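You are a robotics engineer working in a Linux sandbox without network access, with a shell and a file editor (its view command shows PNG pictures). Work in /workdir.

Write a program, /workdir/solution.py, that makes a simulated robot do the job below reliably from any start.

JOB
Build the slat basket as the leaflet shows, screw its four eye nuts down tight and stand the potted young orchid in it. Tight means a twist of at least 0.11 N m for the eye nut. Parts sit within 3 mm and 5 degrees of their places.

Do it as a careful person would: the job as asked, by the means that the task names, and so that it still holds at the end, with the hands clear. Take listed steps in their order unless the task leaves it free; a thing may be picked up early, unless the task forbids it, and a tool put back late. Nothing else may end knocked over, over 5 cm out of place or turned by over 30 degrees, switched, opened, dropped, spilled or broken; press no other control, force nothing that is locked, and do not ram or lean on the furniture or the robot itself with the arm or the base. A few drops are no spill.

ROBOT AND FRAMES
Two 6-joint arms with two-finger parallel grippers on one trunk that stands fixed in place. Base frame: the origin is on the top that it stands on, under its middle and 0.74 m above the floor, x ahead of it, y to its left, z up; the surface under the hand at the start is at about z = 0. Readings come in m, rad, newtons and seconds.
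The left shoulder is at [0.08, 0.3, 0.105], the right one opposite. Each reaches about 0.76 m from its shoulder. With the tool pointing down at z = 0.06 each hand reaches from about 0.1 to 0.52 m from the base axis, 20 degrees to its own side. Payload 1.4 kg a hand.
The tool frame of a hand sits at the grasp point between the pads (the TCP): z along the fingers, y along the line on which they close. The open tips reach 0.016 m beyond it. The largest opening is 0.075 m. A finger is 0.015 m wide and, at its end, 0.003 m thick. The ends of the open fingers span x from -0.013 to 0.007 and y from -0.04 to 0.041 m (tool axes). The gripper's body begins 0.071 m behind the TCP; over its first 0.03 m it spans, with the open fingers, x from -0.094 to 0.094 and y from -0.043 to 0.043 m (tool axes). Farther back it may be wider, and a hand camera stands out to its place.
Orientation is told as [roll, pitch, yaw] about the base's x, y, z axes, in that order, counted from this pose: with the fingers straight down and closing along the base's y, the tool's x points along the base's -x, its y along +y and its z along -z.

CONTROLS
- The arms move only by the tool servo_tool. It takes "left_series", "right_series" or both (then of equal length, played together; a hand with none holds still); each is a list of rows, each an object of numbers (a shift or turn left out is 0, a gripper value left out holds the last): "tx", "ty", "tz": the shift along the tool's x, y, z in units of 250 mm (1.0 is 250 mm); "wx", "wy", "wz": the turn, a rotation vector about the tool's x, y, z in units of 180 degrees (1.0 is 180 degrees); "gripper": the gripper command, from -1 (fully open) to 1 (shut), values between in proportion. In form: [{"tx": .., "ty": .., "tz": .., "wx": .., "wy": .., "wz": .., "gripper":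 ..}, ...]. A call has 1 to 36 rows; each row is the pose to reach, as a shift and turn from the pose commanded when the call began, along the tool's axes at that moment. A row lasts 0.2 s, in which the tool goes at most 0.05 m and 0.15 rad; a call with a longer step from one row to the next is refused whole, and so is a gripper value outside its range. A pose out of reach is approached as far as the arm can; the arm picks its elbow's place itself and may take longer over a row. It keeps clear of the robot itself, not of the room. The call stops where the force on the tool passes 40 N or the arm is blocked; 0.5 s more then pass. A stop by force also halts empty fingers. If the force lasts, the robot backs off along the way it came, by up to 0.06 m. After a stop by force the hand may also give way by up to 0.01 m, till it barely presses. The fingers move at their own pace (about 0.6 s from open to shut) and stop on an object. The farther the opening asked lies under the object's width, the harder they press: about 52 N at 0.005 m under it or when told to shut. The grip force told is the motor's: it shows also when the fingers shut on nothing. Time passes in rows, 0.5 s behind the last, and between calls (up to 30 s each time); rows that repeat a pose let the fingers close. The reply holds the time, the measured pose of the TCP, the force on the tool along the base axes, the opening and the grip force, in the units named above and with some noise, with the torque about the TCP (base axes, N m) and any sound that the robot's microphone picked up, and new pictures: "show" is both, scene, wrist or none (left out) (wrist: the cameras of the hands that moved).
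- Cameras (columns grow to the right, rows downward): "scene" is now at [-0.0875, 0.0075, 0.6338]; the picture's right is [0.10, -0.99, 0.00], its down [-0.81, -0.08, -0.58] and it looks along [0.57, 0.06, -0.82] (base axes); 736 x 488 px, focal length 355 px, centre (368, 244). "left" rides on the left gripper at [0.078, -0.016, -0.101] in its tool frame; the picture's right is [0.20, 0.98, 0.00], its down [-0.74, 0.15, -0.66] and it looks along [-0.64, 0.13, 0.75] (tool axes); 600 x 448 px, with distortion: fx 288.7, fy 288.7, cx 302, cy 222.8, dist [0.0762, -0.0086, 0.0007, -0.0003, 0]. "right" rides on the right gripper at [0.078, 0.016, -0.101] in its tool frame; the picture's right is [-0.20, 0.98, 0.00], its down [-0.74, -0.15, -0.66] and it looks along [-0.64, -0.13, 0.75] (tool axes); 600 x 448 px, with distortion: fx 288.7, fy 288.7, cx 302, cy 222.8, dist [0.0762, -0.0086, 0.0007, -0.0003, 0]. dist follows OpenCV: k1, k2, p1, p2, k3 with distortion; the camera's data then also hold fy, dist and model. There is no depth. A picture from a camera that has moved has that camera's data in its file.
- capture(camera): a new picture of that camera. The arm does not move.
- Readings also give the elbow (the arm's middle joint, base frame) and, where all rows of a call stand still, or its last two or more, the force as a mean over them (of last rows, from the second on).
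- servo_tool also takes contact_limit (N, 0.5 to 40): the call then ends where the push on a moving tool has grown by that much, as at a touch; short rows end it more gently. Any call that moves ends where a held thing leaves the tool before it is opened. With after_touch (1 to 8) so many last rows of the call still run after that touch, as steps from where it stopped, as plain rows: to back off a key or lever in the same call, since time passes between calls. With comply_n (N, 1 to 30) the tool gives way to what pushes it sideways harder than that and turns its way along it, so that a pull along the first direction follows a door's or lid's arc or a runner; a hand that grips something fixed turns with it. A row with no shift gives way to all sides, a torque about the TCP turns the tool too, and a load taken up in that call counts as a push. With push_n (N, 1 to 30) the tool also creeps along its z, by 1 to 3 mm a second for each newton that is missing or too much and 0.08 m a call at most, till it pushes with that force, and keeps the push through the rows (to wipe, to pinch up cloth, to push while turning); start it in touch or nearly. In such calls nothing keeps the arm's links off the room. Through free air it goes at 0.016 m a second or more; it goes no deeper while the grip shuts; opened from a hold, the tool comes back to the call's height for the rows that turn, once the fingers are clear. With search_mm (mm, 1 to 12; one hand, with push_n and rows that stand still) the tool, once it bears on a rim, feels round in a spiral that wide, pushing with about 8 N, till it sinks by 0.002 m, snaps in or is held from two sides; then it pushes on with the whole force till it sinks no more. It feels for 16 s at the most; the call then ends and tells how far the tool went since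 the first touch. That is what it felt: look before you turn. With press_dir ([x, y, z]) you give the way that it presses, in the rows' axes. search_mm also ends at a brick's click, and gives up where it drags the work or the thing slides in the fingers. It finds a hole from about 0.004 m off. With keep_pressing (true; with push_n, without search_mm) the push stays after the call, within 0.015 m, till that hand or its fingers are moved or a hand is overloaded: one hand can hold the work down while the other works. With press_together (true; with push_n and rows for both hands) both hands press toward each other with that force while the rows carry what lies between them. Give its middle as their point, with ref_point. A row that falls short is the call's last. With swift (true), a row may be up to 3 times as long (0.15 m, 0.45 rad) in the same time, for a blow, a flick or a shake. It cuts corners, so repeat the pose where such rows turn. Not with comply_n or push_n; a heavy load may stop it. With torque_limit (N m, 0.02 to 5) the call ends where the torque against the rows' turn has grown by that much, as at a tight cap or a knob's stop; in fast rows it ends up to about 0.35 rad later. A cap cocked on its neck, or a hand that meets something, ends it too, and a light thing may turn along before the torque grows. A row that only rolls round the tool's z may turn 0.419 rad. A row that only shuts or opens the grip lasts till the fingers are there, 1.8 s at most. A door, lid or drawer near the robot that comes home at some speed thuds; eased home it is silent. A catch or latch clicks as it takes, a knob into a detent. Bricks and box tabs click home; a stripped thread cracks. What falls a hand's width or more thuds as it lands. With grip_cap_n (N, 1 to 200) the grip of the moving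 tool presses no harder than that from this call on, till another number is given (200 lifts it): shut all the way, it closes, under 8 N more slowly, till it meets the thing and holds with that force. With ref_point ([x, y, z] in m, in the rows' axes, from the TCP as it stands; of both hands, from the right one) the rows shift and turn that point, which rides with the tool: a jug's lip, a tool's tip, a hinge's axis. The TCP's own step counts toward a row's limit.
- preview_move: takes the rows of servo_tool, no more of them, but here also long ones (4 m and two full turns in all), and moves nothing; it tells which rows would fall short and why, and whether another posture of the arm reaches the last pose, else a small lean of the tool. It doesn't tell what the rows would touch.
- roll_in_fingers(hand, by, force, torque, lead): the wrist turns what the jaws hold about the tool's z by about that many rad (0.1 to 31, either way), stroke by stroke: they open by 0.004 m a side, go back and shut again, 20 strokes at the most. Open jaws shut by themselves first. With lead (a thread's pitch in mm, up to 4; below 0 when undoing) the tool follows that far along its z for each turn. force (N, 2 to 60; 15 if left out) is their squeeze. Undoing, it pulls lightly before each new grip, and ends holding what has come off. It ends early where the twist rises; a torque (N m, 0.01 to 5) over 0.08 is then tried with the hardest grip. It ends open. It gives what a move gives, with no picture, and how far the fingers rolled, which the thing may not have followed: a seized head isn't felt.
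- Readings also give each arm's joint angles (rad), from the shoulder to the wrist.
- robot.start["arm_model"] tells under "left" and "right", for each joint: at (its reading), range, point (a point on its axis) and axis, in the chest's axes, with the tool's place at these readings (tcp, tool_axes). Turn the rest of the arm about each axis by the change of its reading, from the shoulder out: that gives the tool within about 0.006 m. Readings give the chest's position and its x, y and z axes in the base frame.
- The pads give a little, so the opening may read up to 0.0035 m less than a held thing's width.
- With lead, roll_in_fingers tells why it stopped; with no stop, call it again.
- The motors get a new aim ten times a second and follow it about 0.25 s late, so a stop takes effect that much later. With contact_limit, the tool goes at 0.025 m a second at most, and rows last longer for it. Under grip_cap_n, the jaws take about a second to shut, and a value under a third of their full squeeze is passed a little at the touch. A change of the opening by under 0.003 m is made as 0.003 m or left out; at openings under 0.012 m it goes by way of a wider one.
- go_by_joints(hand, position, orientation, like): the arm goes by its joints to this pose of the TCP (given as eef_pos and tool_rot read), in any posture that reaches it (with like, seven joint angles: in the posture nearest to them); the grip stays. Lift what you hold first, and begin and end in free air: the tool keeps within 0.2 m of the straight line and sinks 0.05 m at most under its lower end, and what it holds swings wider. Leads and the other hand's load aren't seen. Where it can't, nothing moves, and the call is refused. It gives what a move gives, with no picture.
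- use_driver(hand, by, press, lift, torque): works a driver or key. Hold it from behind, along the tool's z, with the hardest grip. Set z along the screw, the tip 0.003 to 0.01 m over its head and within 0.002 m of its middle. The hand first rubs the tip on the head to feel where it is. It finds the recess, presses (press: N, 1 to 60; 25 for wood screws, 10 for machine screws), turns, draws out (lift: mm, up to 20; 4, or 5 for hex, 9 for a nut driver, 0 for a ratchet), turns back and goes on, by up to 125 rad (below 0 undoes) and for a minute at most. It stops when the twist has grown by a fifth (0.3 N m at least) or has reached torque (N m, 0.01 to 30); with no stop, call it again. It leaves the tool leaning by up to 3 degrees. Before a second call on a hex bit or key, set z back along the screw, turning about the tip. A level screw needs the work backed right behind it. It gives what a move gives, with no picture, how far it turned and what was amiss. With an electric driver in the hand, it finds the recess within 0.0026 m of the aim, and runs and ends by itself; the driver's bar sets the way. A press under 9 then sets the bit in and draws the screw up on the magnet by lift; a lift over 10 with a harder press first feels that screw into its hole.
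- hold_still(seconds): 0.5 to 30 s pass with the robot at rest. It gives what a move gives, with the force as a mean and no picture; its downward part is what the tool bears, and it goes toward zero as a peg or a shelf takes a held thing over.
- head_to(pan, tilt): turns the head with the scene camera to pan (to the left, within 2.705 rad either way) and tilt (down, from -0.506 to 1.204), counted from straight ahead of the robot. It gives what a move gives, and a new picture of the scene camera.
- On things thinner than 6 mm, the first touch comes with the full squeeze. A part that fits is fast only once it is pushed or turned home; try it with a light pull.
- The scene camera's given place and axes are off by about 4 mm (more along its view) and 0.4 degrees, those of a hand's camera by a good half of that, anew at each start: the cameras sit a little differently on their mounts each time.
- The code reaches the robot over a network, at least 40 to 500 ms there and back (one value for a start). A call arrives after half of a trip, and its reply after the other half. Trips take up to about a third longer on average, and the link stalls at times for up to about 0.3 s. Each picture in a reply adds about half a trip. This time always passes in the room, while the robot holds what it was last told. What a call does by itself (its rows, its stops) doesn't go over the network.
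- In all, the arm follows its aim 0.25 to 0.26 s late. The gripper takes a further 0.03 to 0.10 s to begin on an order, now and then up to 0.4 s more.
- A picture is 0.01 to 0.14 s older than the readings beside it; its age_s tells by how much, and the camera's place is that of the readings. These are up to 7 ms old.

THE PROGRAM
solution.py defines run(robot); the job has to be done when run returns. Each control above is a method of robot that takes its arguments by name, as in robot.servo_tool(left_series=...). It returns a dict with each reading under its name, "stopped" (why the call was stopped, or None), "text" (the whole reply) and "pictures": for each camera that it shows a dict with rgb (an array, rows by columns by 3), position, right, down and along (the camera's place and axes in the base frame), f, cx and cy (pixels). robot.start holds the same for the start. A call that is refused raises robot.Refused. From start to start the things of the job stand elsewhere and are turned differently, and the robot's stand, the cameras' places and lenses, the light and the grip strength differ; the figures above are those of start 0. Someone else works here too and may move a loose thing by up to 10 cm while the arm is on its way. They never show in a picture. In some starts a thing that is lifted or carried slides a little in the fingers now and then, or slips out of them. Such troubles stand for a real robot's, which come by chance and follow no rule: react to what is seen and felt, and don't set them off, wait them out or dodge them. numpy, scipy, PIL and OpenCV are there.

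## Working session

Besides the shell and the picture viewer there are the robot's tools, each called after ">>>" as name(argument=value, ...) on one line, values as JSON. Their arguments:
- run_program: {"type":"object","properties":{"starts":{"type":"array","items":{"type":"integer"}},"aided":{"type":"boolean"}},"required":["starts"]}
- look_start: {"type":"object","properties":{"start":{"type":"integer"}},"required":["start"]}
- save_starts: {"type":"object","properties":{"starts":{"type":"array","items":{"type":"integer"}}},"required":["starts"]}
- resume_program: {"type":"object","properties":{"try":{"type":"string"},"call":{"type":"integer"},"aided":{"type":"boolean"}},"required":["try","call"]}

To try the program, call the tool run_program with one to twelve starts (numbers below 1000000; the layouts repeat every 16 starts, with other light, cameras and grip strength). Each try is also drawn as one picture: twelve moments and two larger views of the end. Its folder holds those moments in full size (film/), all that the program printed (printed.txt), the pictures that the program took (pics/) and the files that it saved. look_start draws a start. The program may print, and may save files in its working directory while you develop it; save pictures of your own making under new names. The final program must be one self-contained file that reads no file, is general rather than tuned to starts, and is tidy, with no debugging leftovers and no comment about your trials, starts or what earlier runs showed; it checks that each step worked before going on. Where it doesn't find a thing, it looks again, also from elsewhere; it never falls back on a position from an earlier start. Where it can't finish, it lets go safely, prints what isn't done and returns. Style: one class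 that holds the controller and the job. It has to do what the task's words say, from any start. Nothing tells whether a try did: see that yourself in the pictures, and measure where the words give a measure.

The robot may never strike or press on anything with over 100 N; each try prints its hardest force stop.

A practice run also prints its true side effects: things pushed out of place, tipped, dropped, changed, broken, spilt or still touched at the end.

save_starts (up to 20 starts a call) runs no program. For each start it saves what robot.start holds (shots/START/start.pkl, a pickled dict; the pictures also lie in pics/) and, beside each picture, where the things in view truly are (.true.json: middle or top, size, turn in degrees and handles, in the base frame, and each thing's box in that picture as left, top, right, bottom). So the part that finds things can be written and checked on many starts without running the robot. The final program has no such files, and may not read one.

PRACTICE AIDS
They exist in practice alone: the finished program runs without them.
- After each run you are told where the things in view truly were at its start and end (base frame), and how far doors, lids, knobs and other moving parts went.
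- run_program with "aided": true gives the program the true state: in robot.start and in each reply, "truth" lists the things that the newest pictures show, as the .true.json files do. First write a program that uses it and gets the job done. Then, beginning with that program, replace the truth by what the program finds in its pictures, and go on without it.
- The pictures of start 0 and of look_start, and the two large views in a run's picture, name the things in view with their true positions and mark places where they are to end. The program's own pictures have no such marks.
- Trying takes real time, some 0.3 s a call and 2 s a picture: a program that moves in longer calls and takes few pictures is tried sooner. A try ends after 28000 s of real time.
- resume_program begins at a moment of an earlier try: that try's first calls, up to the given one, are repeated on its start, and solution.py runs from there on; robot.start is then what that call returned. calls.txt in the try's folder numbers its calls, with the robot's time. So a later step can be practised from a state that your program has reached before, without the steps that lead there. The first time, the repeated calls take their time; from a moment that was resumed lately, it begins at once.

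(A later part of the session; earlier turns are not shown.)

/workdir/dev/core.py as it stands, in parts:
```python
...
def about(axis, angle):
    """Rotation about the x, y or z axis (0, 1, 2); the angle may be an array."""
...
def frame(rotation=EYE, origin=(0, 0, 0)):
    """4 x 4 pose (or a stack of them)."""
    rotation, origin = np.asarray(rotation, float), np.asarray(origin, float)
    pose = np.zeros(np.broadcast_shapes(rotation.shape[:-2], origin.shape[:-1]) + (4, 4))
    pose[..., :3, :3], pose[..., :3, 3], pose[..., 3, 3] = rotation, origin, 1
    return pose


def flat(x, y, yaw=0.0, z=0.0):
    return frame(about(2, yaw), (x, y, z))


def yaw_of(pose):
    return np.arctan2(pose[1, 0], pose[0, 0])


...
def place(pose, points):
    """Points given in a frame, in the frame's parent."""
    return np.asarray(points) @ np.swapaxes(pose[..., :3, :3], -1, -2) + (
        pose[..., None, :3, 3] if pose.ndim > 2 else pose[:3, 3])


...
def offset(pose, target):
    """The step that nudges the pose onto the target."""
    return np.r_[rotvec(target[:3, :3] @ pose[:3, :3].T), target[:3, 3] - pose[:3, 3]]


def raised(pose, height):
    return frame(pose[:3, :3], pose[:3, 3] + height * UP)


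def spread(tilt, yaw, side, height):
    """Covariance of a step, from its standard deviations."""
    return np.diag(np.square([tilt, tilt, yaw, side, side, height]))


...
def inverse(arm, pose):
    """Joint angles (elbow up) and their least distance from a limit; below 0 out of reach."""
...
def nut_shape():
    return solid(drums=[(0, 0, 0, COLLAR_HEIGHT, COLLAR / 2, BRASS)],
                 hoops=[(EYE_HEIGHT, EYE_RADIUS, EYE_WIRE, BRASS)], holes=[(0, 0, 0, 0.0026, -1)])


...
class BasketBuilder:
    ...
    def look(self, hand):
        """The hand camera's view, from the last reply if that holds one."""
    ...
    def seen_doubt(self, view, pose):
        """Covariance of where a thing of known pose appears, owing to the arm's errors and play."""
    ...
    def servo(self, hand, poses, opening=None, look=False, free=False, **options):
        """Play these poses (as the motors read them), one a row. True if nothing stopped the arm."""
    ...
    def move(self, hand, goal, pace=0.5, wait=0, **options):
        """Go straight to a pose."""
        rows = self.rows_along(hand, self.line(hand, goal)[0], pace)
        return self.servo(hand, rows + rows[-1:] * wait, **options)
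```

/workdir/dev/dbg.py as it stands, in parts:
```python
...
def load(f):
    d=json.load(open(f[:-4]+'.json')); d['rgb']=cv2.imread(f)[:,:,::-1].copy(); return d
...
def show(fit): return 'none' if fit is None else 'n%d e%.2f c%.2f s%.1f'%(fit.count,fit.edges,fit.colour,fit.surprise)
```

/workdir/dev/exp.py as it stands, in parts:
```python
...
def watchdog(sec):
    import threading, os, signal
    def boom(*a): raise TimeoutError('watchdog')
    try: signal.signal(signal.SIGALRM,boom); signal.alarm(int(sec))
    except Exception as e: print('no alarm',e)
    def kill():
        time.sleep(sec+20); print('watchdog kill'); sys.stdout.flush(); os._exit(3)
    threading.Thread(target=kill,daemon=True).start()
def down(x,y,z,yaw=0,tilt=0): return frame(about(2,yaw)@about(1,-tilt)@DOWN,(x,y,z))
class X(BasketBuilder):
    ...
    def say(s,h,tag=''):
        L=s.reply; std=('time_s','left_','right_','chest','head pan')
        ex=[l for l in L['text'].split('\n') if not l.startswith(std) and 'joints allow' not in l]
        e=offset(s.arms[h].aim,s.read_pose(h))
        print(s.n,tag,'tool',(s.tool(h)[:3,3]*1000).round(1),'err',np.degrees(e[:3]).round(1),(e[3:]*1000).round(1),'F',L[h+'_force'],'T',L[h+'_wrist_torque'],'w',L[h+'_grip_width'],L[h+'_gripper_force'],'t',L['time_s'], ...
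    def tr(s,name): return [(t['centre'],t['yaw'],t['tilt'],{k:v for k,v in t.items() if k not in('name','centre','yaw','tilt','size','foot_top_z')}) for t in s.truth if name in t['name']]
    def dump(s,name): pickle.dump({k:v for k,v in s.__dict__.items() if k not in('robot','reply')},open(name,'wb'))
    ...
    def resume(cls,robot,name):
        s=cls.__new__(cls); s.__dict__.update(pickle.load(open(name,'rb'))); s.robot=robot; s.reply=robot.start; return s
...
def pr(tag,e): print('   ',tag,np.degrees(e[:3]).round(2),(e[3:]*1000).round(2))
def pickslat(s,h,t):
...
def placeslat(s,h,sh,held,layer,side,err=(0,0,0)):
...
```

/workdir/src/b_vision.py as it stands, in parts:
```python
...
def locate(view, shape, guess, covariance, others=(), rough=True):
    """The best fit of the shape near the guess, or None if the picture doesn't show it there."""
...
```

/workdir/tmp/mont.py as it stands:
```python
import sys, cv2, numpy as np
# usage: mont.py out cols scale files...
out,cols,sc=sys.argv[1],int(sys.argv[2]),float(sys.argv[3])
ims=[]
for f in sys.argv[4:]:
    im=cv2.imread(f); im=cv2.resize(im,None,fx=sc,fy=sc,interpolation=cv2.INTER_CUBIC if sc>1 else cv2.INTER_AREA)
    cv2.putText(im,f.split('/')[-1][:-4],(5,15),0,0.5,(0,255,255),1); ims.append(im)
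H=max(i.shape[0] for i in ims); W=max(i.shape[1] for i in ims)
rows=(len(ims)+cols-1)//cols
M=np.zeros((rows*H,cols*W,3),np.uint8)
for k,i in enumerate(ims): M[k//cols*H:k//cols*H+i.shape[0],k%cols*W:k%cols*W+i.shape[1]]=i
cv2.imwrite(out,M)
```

>>> run_program(starts=[9], aided=true)

```text
start 9: the program ran to its end; ended at 119 s after 53 calls; force stops 0; side effects: none; picture: runs/009_start9/film.png
truly, at the start (base frame, m): slat basket floor middle [0.318, 0.162, 0.049], turned -86.0 degrees; dark slat middle [0.222, 0.396, 0.008], turned -9.0 degrees; dark slat middle [0.222, 0.302, 0.008], turned 159.0 degrees; pale slat middle [0.315, -0.005, 0.008], turned -56.0 degrees; pale slat middle [0.163, 0.153, 0.008], turned 17.0 degrees; dark slat middle [0.463, 0.366, 0.008], turned 82.0 degrees; dark slat middle [0.236, 0.49, 0.008], turned 13.0 degrees; pale slat middle [0.372, 0.312, 0.008], turned -123.0 degrees; pale slat middle [0.14, -0.033, 0.008], turned 156.0 degrees; potted young orchid middle [0.366, -0.266, 0.06], turned -27.0 degrees; eye nut middle [0.455, 0.134, 0.006], turned 154.0 degrees; eye nut middle [0.177, 0.229, 0.006], turned -105.0 degrees; eye nut middle [0.431, -0.125, 0.006], turned -80.0 degrees; eye nut middle [0.172, 0.04, 0.006], turned -5.0 degrees; slat basket leaflet middle [0.597, 0.113, 0.133], turned -91.0 degrees; blue mister middle [0.403, 0.562, 0.042], turned -90.0 degrees
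truly, at the end (base frame, m): slat basket floor middle [0.318, 0.16, 0.049], turned -87.0 degrees; dark slat middle [0.222, 0.396, 0.008], turned -9.0 degrees; dark slat middle [0.222, 0.302, 0.008], turned 159.0 degrees; pale slat middle [0.266, 0.157, 0.053], turned -87.0 degrees; pale slat middle [0.163, 0.153, 0.008], turned 17.0 degrees; dark slat middle [0.321, 0.109, 0.038], turned 3.0 degrees; dark slat middle [0.316, 0.212, 0.038], turned 3.0 degrees; pale slat middle [0.369, 0.163, 0.053], turned 93.0 degrees; pale slat middle [0.14, -0.033, 0.008], turned 156.0 degrees; potted young orchid middle [0.366, -0.266, 0.06], turned -27.0 degrees; eye nut middle [0.455, 0.134, 0.006], turned 154.0 degrees; eye nut middle [0.177, 0.229, 0.006], turned -105.0 degrees; eye nut middle [0.431, -0.125, 0.006], turned -80.0 degrees; eye nut middle [0.172, 0.04, 0.006], turned -5.0 degrees; slat basket leaflet middle [0.597, 0.113, 0.133], turned -91.0 degrees; blue mister middle [0.351, 0.562, 0.042], turned -90.0 degrees
1, 0.02, 0.01] w 0.0151 53.2 t 92.3 
40 open tool [373.9 157.8  66.6] err [-0.1 -0.  -0. ] [-0.2 -1.3  1. ] F [-0.3, 0.7, -0.5] T [-0.01, 0.01, 0.02] w 0.03 0.0 t 94.1 
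41 up tool [372.6 158.3 135. ] err [ 0.   0.  -0.2] [-2.  -0.5  1.4] F [-0.1, 0.6, 0.1] T [0.02, 0.0, 0.02] w 0.03 0.0 t 95.6 
[([0.319, 0.161, 0.049], -86.0, 0, {})] [([0.323, 0.109, 0.038], 4.0, 0, {}), ([0.316, 0.212, 0.038], 3.0, 0, {}), ([0.37, 0.164, 0.053], 93.0, 0, {})]
n59 e1.00 c0.94 s1.7
    slat [-0.11 -0.08 -0.54] [-0.2  -2.25  1.67]
44 down tool [315.7  -8.4  17.8] err [-0.1 -0.1  0.4] [-0.2  0.5 -2.9] F [-0.6, 0.1, 2.3] T [-0.04, 0.02, -0.02] w 0.04 0.1 t 101.7 
45 shut tool [314.9  -8.8  17.8] err [0.1 0.3 0.4] [-1.   0.1 -2.9] F [1.2, -0.6, 2.6] T [0.05, 0.09, 0.05] w 0.0151 52.9 t 103.8 
46 up tool [313.8  -7.9 110.8] err [0. 0. 0.] [0. 0. 0.] F [-0.5, 1.3, 0.0] T [0.02, 0.01, 0.0] w 0.0151 53.1 t 105.5 ['left hand out of reach, approached as far as the arm can: row 4 (row 4: joint 4 at its end (1 is at the shoulder); short by 0.01 m and 0.0 rad)']
n33 e1.00 c0.93 s0.9
    held [-0.15  0.45  0.22] [ 0.22 -0.48 -3.65]
48 over tool [269.9 156.2 117.3] err [-0.2  0.3 -0.2] [0.5 1.2 1. ] F [0.2, 0.2, 0.0] T [0.03, -0.04, 0.02] w 0.0151 52.9 t 108.8 
    held n33 e0.97 c0.72 s0.0 [0.01 0.06 0.05] [-0.   -0.08 -0.13]
    basket n307 e0.92 c0.91 s0.5 [-0.07 -0.04 -0.12] [ 0.84 -0.73  0.02]
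    holes off [  1.2  -1.  102.3   1.2  -1.2 102.6]
49 over tool [269.9 155.4 117.4] err [-0.1  0.4 -0.1] [-0.1  0.8  1. ] F [-1.1, -0.4, -0.6] T [0.0, -0.01, 0.02] w 0.0151 52.6 t 110.5 
    held n33 e0.97 c0.73 s0.0 [-0.01  0.07  0.05] [ 0.03 -0.04 -0.05]
    basket n308 e0.92 c0.91 s0.1 [-0.05 -0.01 -0.09] [-0.24 -0.47 -0.03]
    holes off [  1.7  -0.8 102.2   1.7  -0.8 102.4]
50 on tool [269.5 156.1 105.9] err [-0.3 -0.1 -0.5] [-0.3  1.8  2.4] F [0.9, -0.6, 0.7] T [0.01, -0.01, 0.02] w 0.0151 53.4 t 113.1 
51 down tool [269.  156.4  63.9] err [-0.2  0.  -0.4] [-0.9  2.2  1.4] F [-0.3, -0.5, 0.2] T [0.04, -0.01, -0.01] w 0.0151 52.8 t 115.6 
52 open tool [268.6 155.8  63.8] err [-0.2 -0.1 -0.4] [-1.3  1.7  1.3] F [-0.2, 1.2, -0.4] T [0.02, -0.01, -0.02] w 0.03 0.0 t 117.5 
53 up tool [268.  156.8 131.5] err [-0.1  0.  -0.5] [-1.8  2.5  1. ] F [-0.2, -0.3, -1.2] T [0.02, -0.03, -0.03] w 0.03 0.0 t 119.0 
[([0.318, 0.16, 0.049], -87.0, 0, {})] [([0.266, 0.157, 0.053], -87.0, 0, {}), ([0.321, 0.109, 0.038], 3.0, 0, {}), ([0.316, 0.212, 0.038], 3.0, 0, {}), ([0.369, 0.163, 0.053], 93.0, 0, {})]
```

```bash
cd /workdir; R=$(ls -d runs/*|tail -1); echo $R; ls $R; cut -c1-230 $R/printed.txt | head -50
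```

```text
runs/009_start9
calls.txt
film
film.png
held10.png
held22.png
held34.png
held46.png
log.pkl
over13.png
over25.png
over37.png
over49.png
pics
printed.txt
solution.py
state17.pkl
state29.pkl
state41.pkl
state53.pkl
n59 e1.00 c0.92 s1.2
    slat [-0.02 -0.09 -0.31] [ 3.8  -0.04  0.87]
8 down tool [466.4 366.3  22.5] err [0.2 0.1 0.2] [-0.6 -1.6  2.6] F [-0.1, 0.0, 1.0] T [0.01, 0.02, 0.0] w 0.04 0.1 t 24.8 
9 shut tool [466.6 366.5  21.3] err [ 0.  -0.3  0.2] [-0.4 -1.4  1.4] F [-0.4, 0.1, 0.2] T [0.0, -0.02, -0.03] w 0.0151 52.6 t 26.6 
10 up tool [464.5 366.2 125.6] err [-0.1 -0.2  0.3] [-2.2 -1.6  0.7] F [-1.9, -1.2, -1.0] T [0.01, 0.01, 0.0] w 0.0151 52.8 t 28.4 
n34 e0.88 c0.82 s0.8
    held [-0.01  0.08 -0.15] [ 0.14 -0.57  0.87]
12 over tool [324.4 110.  120.3] err [-0.2  0.1  0.3] [-1.  -0.7 -0.6] F [1.2, -0.8, -0.3] T [-0.02, 0.01, 0.01] w 0.0151 52.9 t 33.2 
    held n35 e0.83 c0.62 s0.1 [-0.03  0.08  0.08] [-0.18 -0.05  0.2 ]
    basket n345 e0.90 c0.94 s0.6 [-0.06  0.05  0.02] [0.7  0.07 0.1 ]
    holes off [  1.2  -2.  100.7   0.5  -2.  100.5]
13 over tool [325.7 110.  120.4] err [-0.2 -0.   0.4] [-0.7 -1.  -0.4] F [-0.6, 0.6, -1.0] T [0.01, 0.01, 0.0] w 0.0151 53.4 t 34.9 
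    held n35 e0.80 c0.63 s0.0 [-0.04  0.09  0.03] [-0.01 -0.01  0.06]
    basket n322 e0.90 c0.95 s0.3 [-0.02  0.1   0.02] [-0.25 -0.04 -0.09]
    holes off [  1.4  -0.5 100.9   0.7  -0.5 100.8]
14 on tool [326.  110.4 108. ] err [-0.1  0.1  0.3] [-0.4 -0.5  0.3] F [-0.2, -0.1, 0.3] T [0.02, -0.02, 0.02] w 0.0151 52.9 t 37.4 
15 down tool [327.4 110.6  53.9] err [-0.2 -0.   0.4] [ 1.2 -0.2  2.2] F [-0.1, 0.3, 0.5] T [0.06, 0.02, 0.01] w 0.0151 53.6 t 40.5 
16 open tool [327.1 110.3  53.8] err [-0.3  0.   0.1] [ 0.9 -0.5  2.1] F [-0.3, -0.7, -0.2] T [0.01, 0.01, 0.03] w 0.03 0.1 t 42.4 
17 up tool [328.6 110.7 135.4] err [-0.2  0.1 -0. ] [ 2.2 -0.3  0.7] F [-0.6, 1.5, 0.2] T [0.02, -0.04, 0.01] w 0.03 0.2 t 44.1 
[([0.319, 0.161, 0.049], -86.0, 0, {})] [([0.323, 0.11, 0.038], 4.0, 0, {})]
n59 e0.93 c0.96 s2.7
    slat [ 0.04 -0.03 -0.92] [4.82 1.14 1.2 ]
20 down tool [242.5 491.5  21.1] err [ 0.1 -0.1  0.4] [-0.3 -0.   0.9] F [1.1, 0.0, 0.5] T [0.0, 0.01, -0.01] w 0.04 0.0 t 50.6 
21 shut tool [242.3 491.2  20.9] err [0.1 0.  0. ] [-0.5 -0.3  0.6] F [0.2, 0.5, -0.1] T [-0.02, 0.03, 0.03] w 0.0151 53.0 t 52.6 
22 up tool [243.3 491.1 124. ] err [-0.   0.   0.1] [ 0.5 -0.5 -1. ] F [-0.1, 0.7, -0.6] T [0.01, -0.01, 0.02] w 0.0151 52.6 t 54.4 
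n34 e0.88 c0.90 s1.2
    held [ 0.03  0.96 -0.18] [ 0.11 -0.58 -0.95]
24 over tool [320.1 213.5 121.3] err [-0.1 -0.   0.1] [0.4 0.  2.2] F [0.6, 0.3, 0.0] T [-0.02, 0.01, 0.01] w 0.0151 53.2 t 58.5 
    held n33 e0.88 c0.90 s0.0 [-0.02  0.02  0.02] [ 0.11  0.06 -0.03]
    basket n277 e0.91 c0.95 s4.8 [ 0.22 -0.09  0.26] [ 0.56  0.59 -0.9 ]
    holes off [  0.9   0.5 104.    1.4   0.5 103.7]
25 over tool [319.9 213.3 120.1] err [-0.3  0.1 -0.3] [ 0.2 -0.2  1.7] F [0.7, -0.6, 0.2] T [0.01, 0.01, 0.03] w 0.0151 53.1 t 60.1 
    held n33 e0.85 c0.84 s0.0 [-0.02 -0.05  0.  ] [ 0.08  0.02 -0.11]
    basket n277 e0.91 c0.94 s0.4 [ 0.03 -0.09  0.  ] [-0.03 -0.51  0.12]
    holes off [  0.6   0.6 103.    1.2   0.6 102.5]
26 on tool [319.3 213.  107.5] err [-0.4  0.  -0.3] [-0.1 -0.   1.8] F [1.0, 0.0, 0.2] T [0.0, -0.01, -0.02] w 0.0151 53.5 t 62.7 
27 down tool [319.8 212.9  50.8] err [-0.4 -0.  -0.2] [ 0.2 -0.3  1.1] F [0.1, -0.2, 0.8] T [-0.03, 0.01, 0.0] w 0.0151 52.7 t 65.8 
28 open tool [319.8 212.8  51. ] err [-0.1  0.  -0.3] [ 0.2 -0.4  1.3] F [0.6, 0.6, 0.3] T [-0.02, 0.0, -0.02] w 0.03 0.0 t 67.7 
29 up tool [319.7 213.3 133.6] err [ 0.   0.2 -0.2] [0.4 0.4 0.9] F [0.0, 0.2, -0.4] T [-0.03, 0.01, -0.02] w 0.03 0.0 t 69.4 
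[([0.319, 0.161, 0.049], -86.0, 0, {})] [([0.323, 0.11, 0.038], 4.0, 0, {}), ([0.316, 0.213, 0.038], 4.0, 0, {})]
n59 e1.00 c0.91 s1.0
    slat [-0.02 -0.01 -0.82] [ 3.54  0.11 -0.23]
32 down tool [377.  313.5  20.1] err [0.1 0.1 0.3] [ 0.3 -0.3  1.3] F [-0.4, -0.8, 0.2] T [-0.03, 0.01, -0.02] w 0.04 0.1 t 75.4 
33 shut tool [377.  313.5  19.8] err [ 0.2 -0.  -0. ] [ 0.3 -0.3  1. ] F [0.9, 0.0, 0.7] T [0.0, 0.02, -0.02] w 0.0151 52.9 t 77.3 
34 up tool [377.4 312.3 123.3] err [ 0.2 -0.  -0. ] [ 0.6 -1.4 -0.4] F [-0.5, -0.2, -1.2] T [0.01, 0.01, -0.04] w 0.0151 52.6 t 79.0 
n35 e0.91 c0.86 s1.4
    held [0.35 0.48 0.08] [ 1.93 -0.61  0.48]
36 over tool [374.5 161.8 120.1] err [0.  0.3 0.1] [-0.2  0.8 -0.4] F [0.7, -0.8, 0.2] T [0.0, -0.02, 0.01] w 0.0151 52.4 t 85.4 
    held n34 e0.91 c0.92 s0.1 [-0.    0.05  0.11] [-0.01  0.05  0.15]
    basket n218 e0.94 c0.91 s3.3 [ 0.18  0.23 -0.25] [-0.77 -1.31 -0.28]
```

```bash
cd /workdir
cat >> dev/exp.py <<'E'
def quiet(): sys.stdout=open('out.txt','w',buffering=1)
def lying(x,y,yaw): return flat(x,y,yaw,0.006)@frame(about(0,np.radians(103)))@frame(EYE,(0,0,-0.0185))
NUT=nut_shape()
def seenut(s,h,t):
    arm=s.arms[h]; N=lying(*t['centre'][:2],np.radians(t['yaw']))
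    def grasp(N,k): 
        c=place(N,[0,0,EYE_HEIGHT]); return down(*c,yaw_of(N)+k*np.pi/2)
    k=max((1,-1),key=lambda k:-abs(inverse(arm,grasp(N,k))[0][5]))
    s.move(h,raised(grasp(N,k),0.125),pace=1,opening=0.05,free=True)
    s.move(h,raised(grasp(N,k),0.04),pace=0.7,look=True,free=True); v=s.look(h)
    fit=locate(v,NUT,N,s.seen_doubt(v,N)+spread(0.01,0.05,0.004,0.001)); pr('nut '+show(fit),offset(N,fit.pose))
    return fit.pose,grasp(fit.pose,k)
E
cat > solution.py <<'E'
import sys; sys.path.insert(0,'/workdir/dev')
from exp import *
def run(robot):
    watchdog(500); quiet()
    s=X.resume(robot,'/workdir/runs/009_start9/state53.pkl'); h='left'; arm=s.arms[h]
    T=json.load(open('/workdir/shots/9/pics/000_scene.true.json'))['things']
    def near(x,y): return min(T,key=lambda t:np.hypot(t['centre'][0]-x,t['centre'][1]-y))
    for xy,layer,side in[((0.222,0.396),2,1),((0.222,0.302),2,-1),((0.163,0.153),3,1),((0.14,-0.033),3,-1)]:
        sh,held=pickslat(s,h,near(*xy)); placeslat(s,h,sh,held,layer,side); s.dump('state%d.pkl'%s.n)
    N,G=seenut(s,h,near(0.172,0.04)); s.dump('state%d.pkl'%s.n)
    G=G@frame(EYE,(-0.001,0,-0.013))
    s.move(h,G,pace=0.2,wait=1); s.say(h,'down')
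    s.servo(h,[arm.aim]*8,opening=0,grip_cap_n=3,look=True); s.say(h,'shut'); print(s.tr('nut'))
    s.move(h,raised(G,0.04),pace=0.3,look=True,wait=3); s.say(h,'up'); print(s.tr('nut'))
    s.servo(h,[arm.aim]*8,opening=0,grip_cap_n=1,look=True); s.say(h,'1N'); print(s.tr('nut'))
E
```

```text
(no output)
```

>>> resume_program(try="009_start9", call=53, aided=true)

```text
start 9: the program crashed; ended at 152 s after 17 calls; force stops 0; side effects: none; picture: runs/010_start9/film.png
truly, at the start (base frame, m): slat basket floor middle [0.318, 0.162, 0.049], turned -86.0 degrees; dark slat middle [0.222, 0.396, 0.008], turned -9.0 degrees; dark slat middle [0.222, 0.302, 0.008], turned 159.0 degrees; pale slat middle [0.315, -0.005, 0.008], turned -56.0 degrees; pale slat middle [0.163, 0.153, 0.008], turned 17.0 degrees; dark slat middle [0.463, 0.366, 0.008], turned 82.0 degrees; dark slat middle [0.236, 0.49, 0.008], turned 13.0 degrees; pale slat middle [0.372, 0.312, 0.008], turned -123.0 degrees; pale slat middle [0.14, -0.033, 0.008], turned 156.0 degrees; potted young orchid middle [0.366, -0.266, 0.06], turned -27.0 degrees; eye nut middle [0.455, 0.134, 0.006], turned 154.0 degrees; eye nut middle [0.177, 0.229, 0.006], turned -105.0 degrees; eye nut middle [0.431, -0.125, 0.006], turned -80.0 degrees; eye nut middle [0.172, 0.04, 0.006], turned -5.0 degrees; slat basket leaflet middle [0.597, 0.113, 0.133], turned -91.0 degrees; blue mister middle [0.403, 0.562, 0.042], turned -90.0 degrees
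truly, at the end (base frame, m): slat basket floor middle [0.318, 0.16, 0.049], turned -87.0 degrees; dark slat middle [0.321, 0.119, 0.068], turned 3.0 degrees; dark slat middle [0.242, 0.38, 0.008], turned 146.0 degrees; pale slat middle [0.266, 0.157, 0.053], turned -87.0 degrees; pale slat middle [0.163, 0.153, 0.008], turned 17.0 degrees; dark slat middle [0.321, 0.109, 0.038], turned 3.0 degrees; dark slat middle [0.316, 0.212, 0.038], turned 3.0 degrees; pale slat middle [0.369, 0.163, 0.053], turned 93.0 degrees; pale slat middle [0.14, -0.033, 0.008], turned 156.0 degrees; potted young orchid middle [0.366, -0.266, 0.06], turned -27.0 degrees; eye nut middle [0.455, 0.134, 0.006], turned 154.0 degrees; eye nut middle [0.177, 0.229, 0.006], turned -105.0 degrees; eye nut middle [0.431, -0.125, 0.006], turned -80.0 degrees; eye nut middle [0.172, 0.04, 0.006], turned -5.0 degrees; white blanking plug middle [0.247, 0.562, 0.021], turned -90.0 degrees; red dripper middle [0.299, 0.562, 0.027], turned -90.0 degrees
Traceback (most recent call last):
  File "solution.py", line 9, in run
    sh,held=pickslat(s,h,near(*xy)); placeslat(s,h,sh,held,layer,side); s.dump('state%d.pkl'%s.n)
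            ~~~~~~~~^^^^^^^^^^^^^^^
  File "/workdir/dev/exp.py", line 60, in pickslat
    fit=locate(v,sh,v.tool@held,spread(0.03,0.03,0.002,0.002),rough=False); print(show(fit)); held=inv(v.tool)@fit.pose; pr('held',offset(inv(rel),held))
                                                                                                               ^^^^^^^^
AttributeError: 'NoneType' object has no attribute 'pose'
```

```bash
cd /workdir; R=$(ls -d runs/*|tail -1); echo $R; ls $R/*.pkl; grep -E "reach|stop|holes" $R/out.txt | cut -c1-250; tail -9 $R/out.txt | cut -c1-250;  python3 tmp/mont.py tmp/o.png 3 1 $(ls $R/pics/*_left.png | tail -6)
```

```text
runs/010_start9
runs/010_start9/log.pkl
runs/010_start9/state65.pkl
    holes off [ -4.3   2.3 102.6  -5.5   2.3 101.9]
    holes off [ -2.    0.7 102.8  -1.9   0.7 102.6]
62 on tool [324.2 110.8 117. ] err [0. 0. 0.] [0. 0. 0.] F [-0.6, 1.1, -0.3] T [-0.01, 0.04, -0.01] w 0.0151 52.6 t 137.5 ["stopped in row 4 (left hand): the force on the tool changed by as much as was asked; the commanded pose now lies on the row's 
63 down tool [323.9 110.7 116.5] err [0. 0. 0.] [0. 0. 0.] F [-1.1, 0.7, 0.1] T [0.0, 0.0, -0.01] w 0.0149 53.2 t 138.9 ["stopped in row 2 (left hand): the force on the tool changed by as much as was asked; the commanded pose now lies on the row's li
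64 open tool [324.8 110.7 115.9] err [ 0.3  0.1 -0. ] [ 0.9  0.  -0.6] F [-0.3, -0.1, -0.1] T [0.01, -0.03, 0.0] w 0.03 0.0 t 140.9 
65 up tool [325.3 108.3 132.9] err [ 0.1 -0.  -0.1] [ 1.3 -0.6  0.1] F [-0.6, 0.6, -1.5] T [-0.01, -0.01, -0.01] w 0.03 0.0 t 142.0 
[([0.318, 0.16, 0.049], -87.0, 0, {})] [([0.321, 0.119, 0.068], 3.0, 90, {}), ([0.266, 0.157, 0.053], -87.0, 0, {}), ([0.321, 0.109, 0.038], 3.0, 0, {}), ([0.316, 0.212, 0.038], 3.0, 0, {}), ([0.369, 0.163, 0.053], 93.0, 0, {})]
n61 e1.00 c0.95 s8.6
    slat [ 0.08  0.11 -1.37] [ 5.16 10.21 -0.17]
68 down tool [228.4 311.8  21. ] err [-0.1  0.3 -0. ] [-0.6  0.3  2.2] F [-0.3, 0.1, 0.9] T [0.0, 0.03, 0.0] w 0.04 0.0 t 148.0 
69 shut tool [228.4 311.7  21. ] err [-0.1  0.3 -0. ] [-0.6  0.2  2.2] F [-0.3, -0.5, -0.8] T [0.02, 0.0, 0.0] w 0.0 41.3 t 150.1 
70 up tool [229.6 312.3 124.6] err [-0.1  0.2 -0. ] [0.4 0.6 0.5] F [-1.4, 0.0, 0.1] T [0.04, -0.03, -0.06] w 0.0 41.0 t 151.9 
none
```

View /workdir/tmp/o.png

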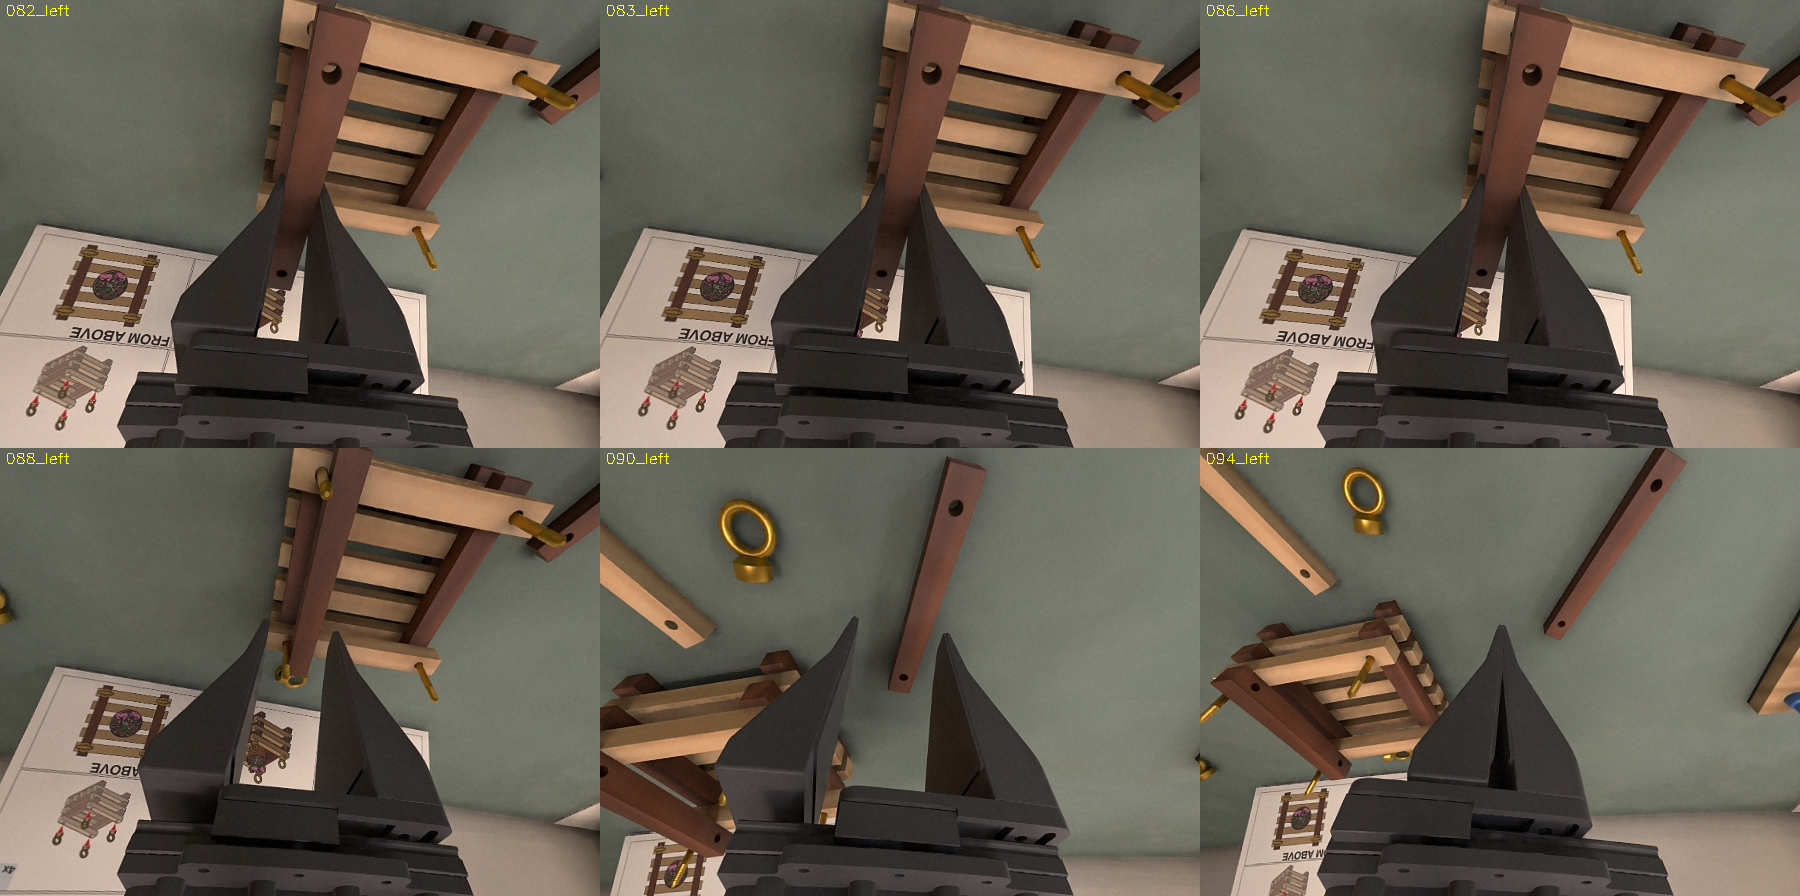

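```bash
cd /workdir; ls; ls src dev runs tmp | head -120; wc -l src/* dev/*.py
```

```text
dev
pics
runs
shots
solution.py
src
start0
tmp
dev:
__pycache__
build.py
core.py
dbg.py
exp.py
geo.py
lib.py

runs:
002_start1
003_start0
004_start0
005_start9
006_start9
009_start9
010_start9

src:
_head.py
a_geometry.py
b_vision.py
m_arm.py

tmp:
a.py
ba.pkl
ba.py
col.py
leaf.png
m0.png
m1.png
m2.png
m3.png
mont.py
nut.py
o.png
o2.png
off.py
ov.py
tri.py
z.py
   36 src/_head.py
  259 src/a_geometry.py
  179 src/b_vision.py
  156 src/m_arm.py
    9 dev/build.py
  636 dev/core.py
   22 dev/dbg.py
   90 dev/exp.py
   52 dev/geo.py
   83 dev/lib.py
 1522 total
```

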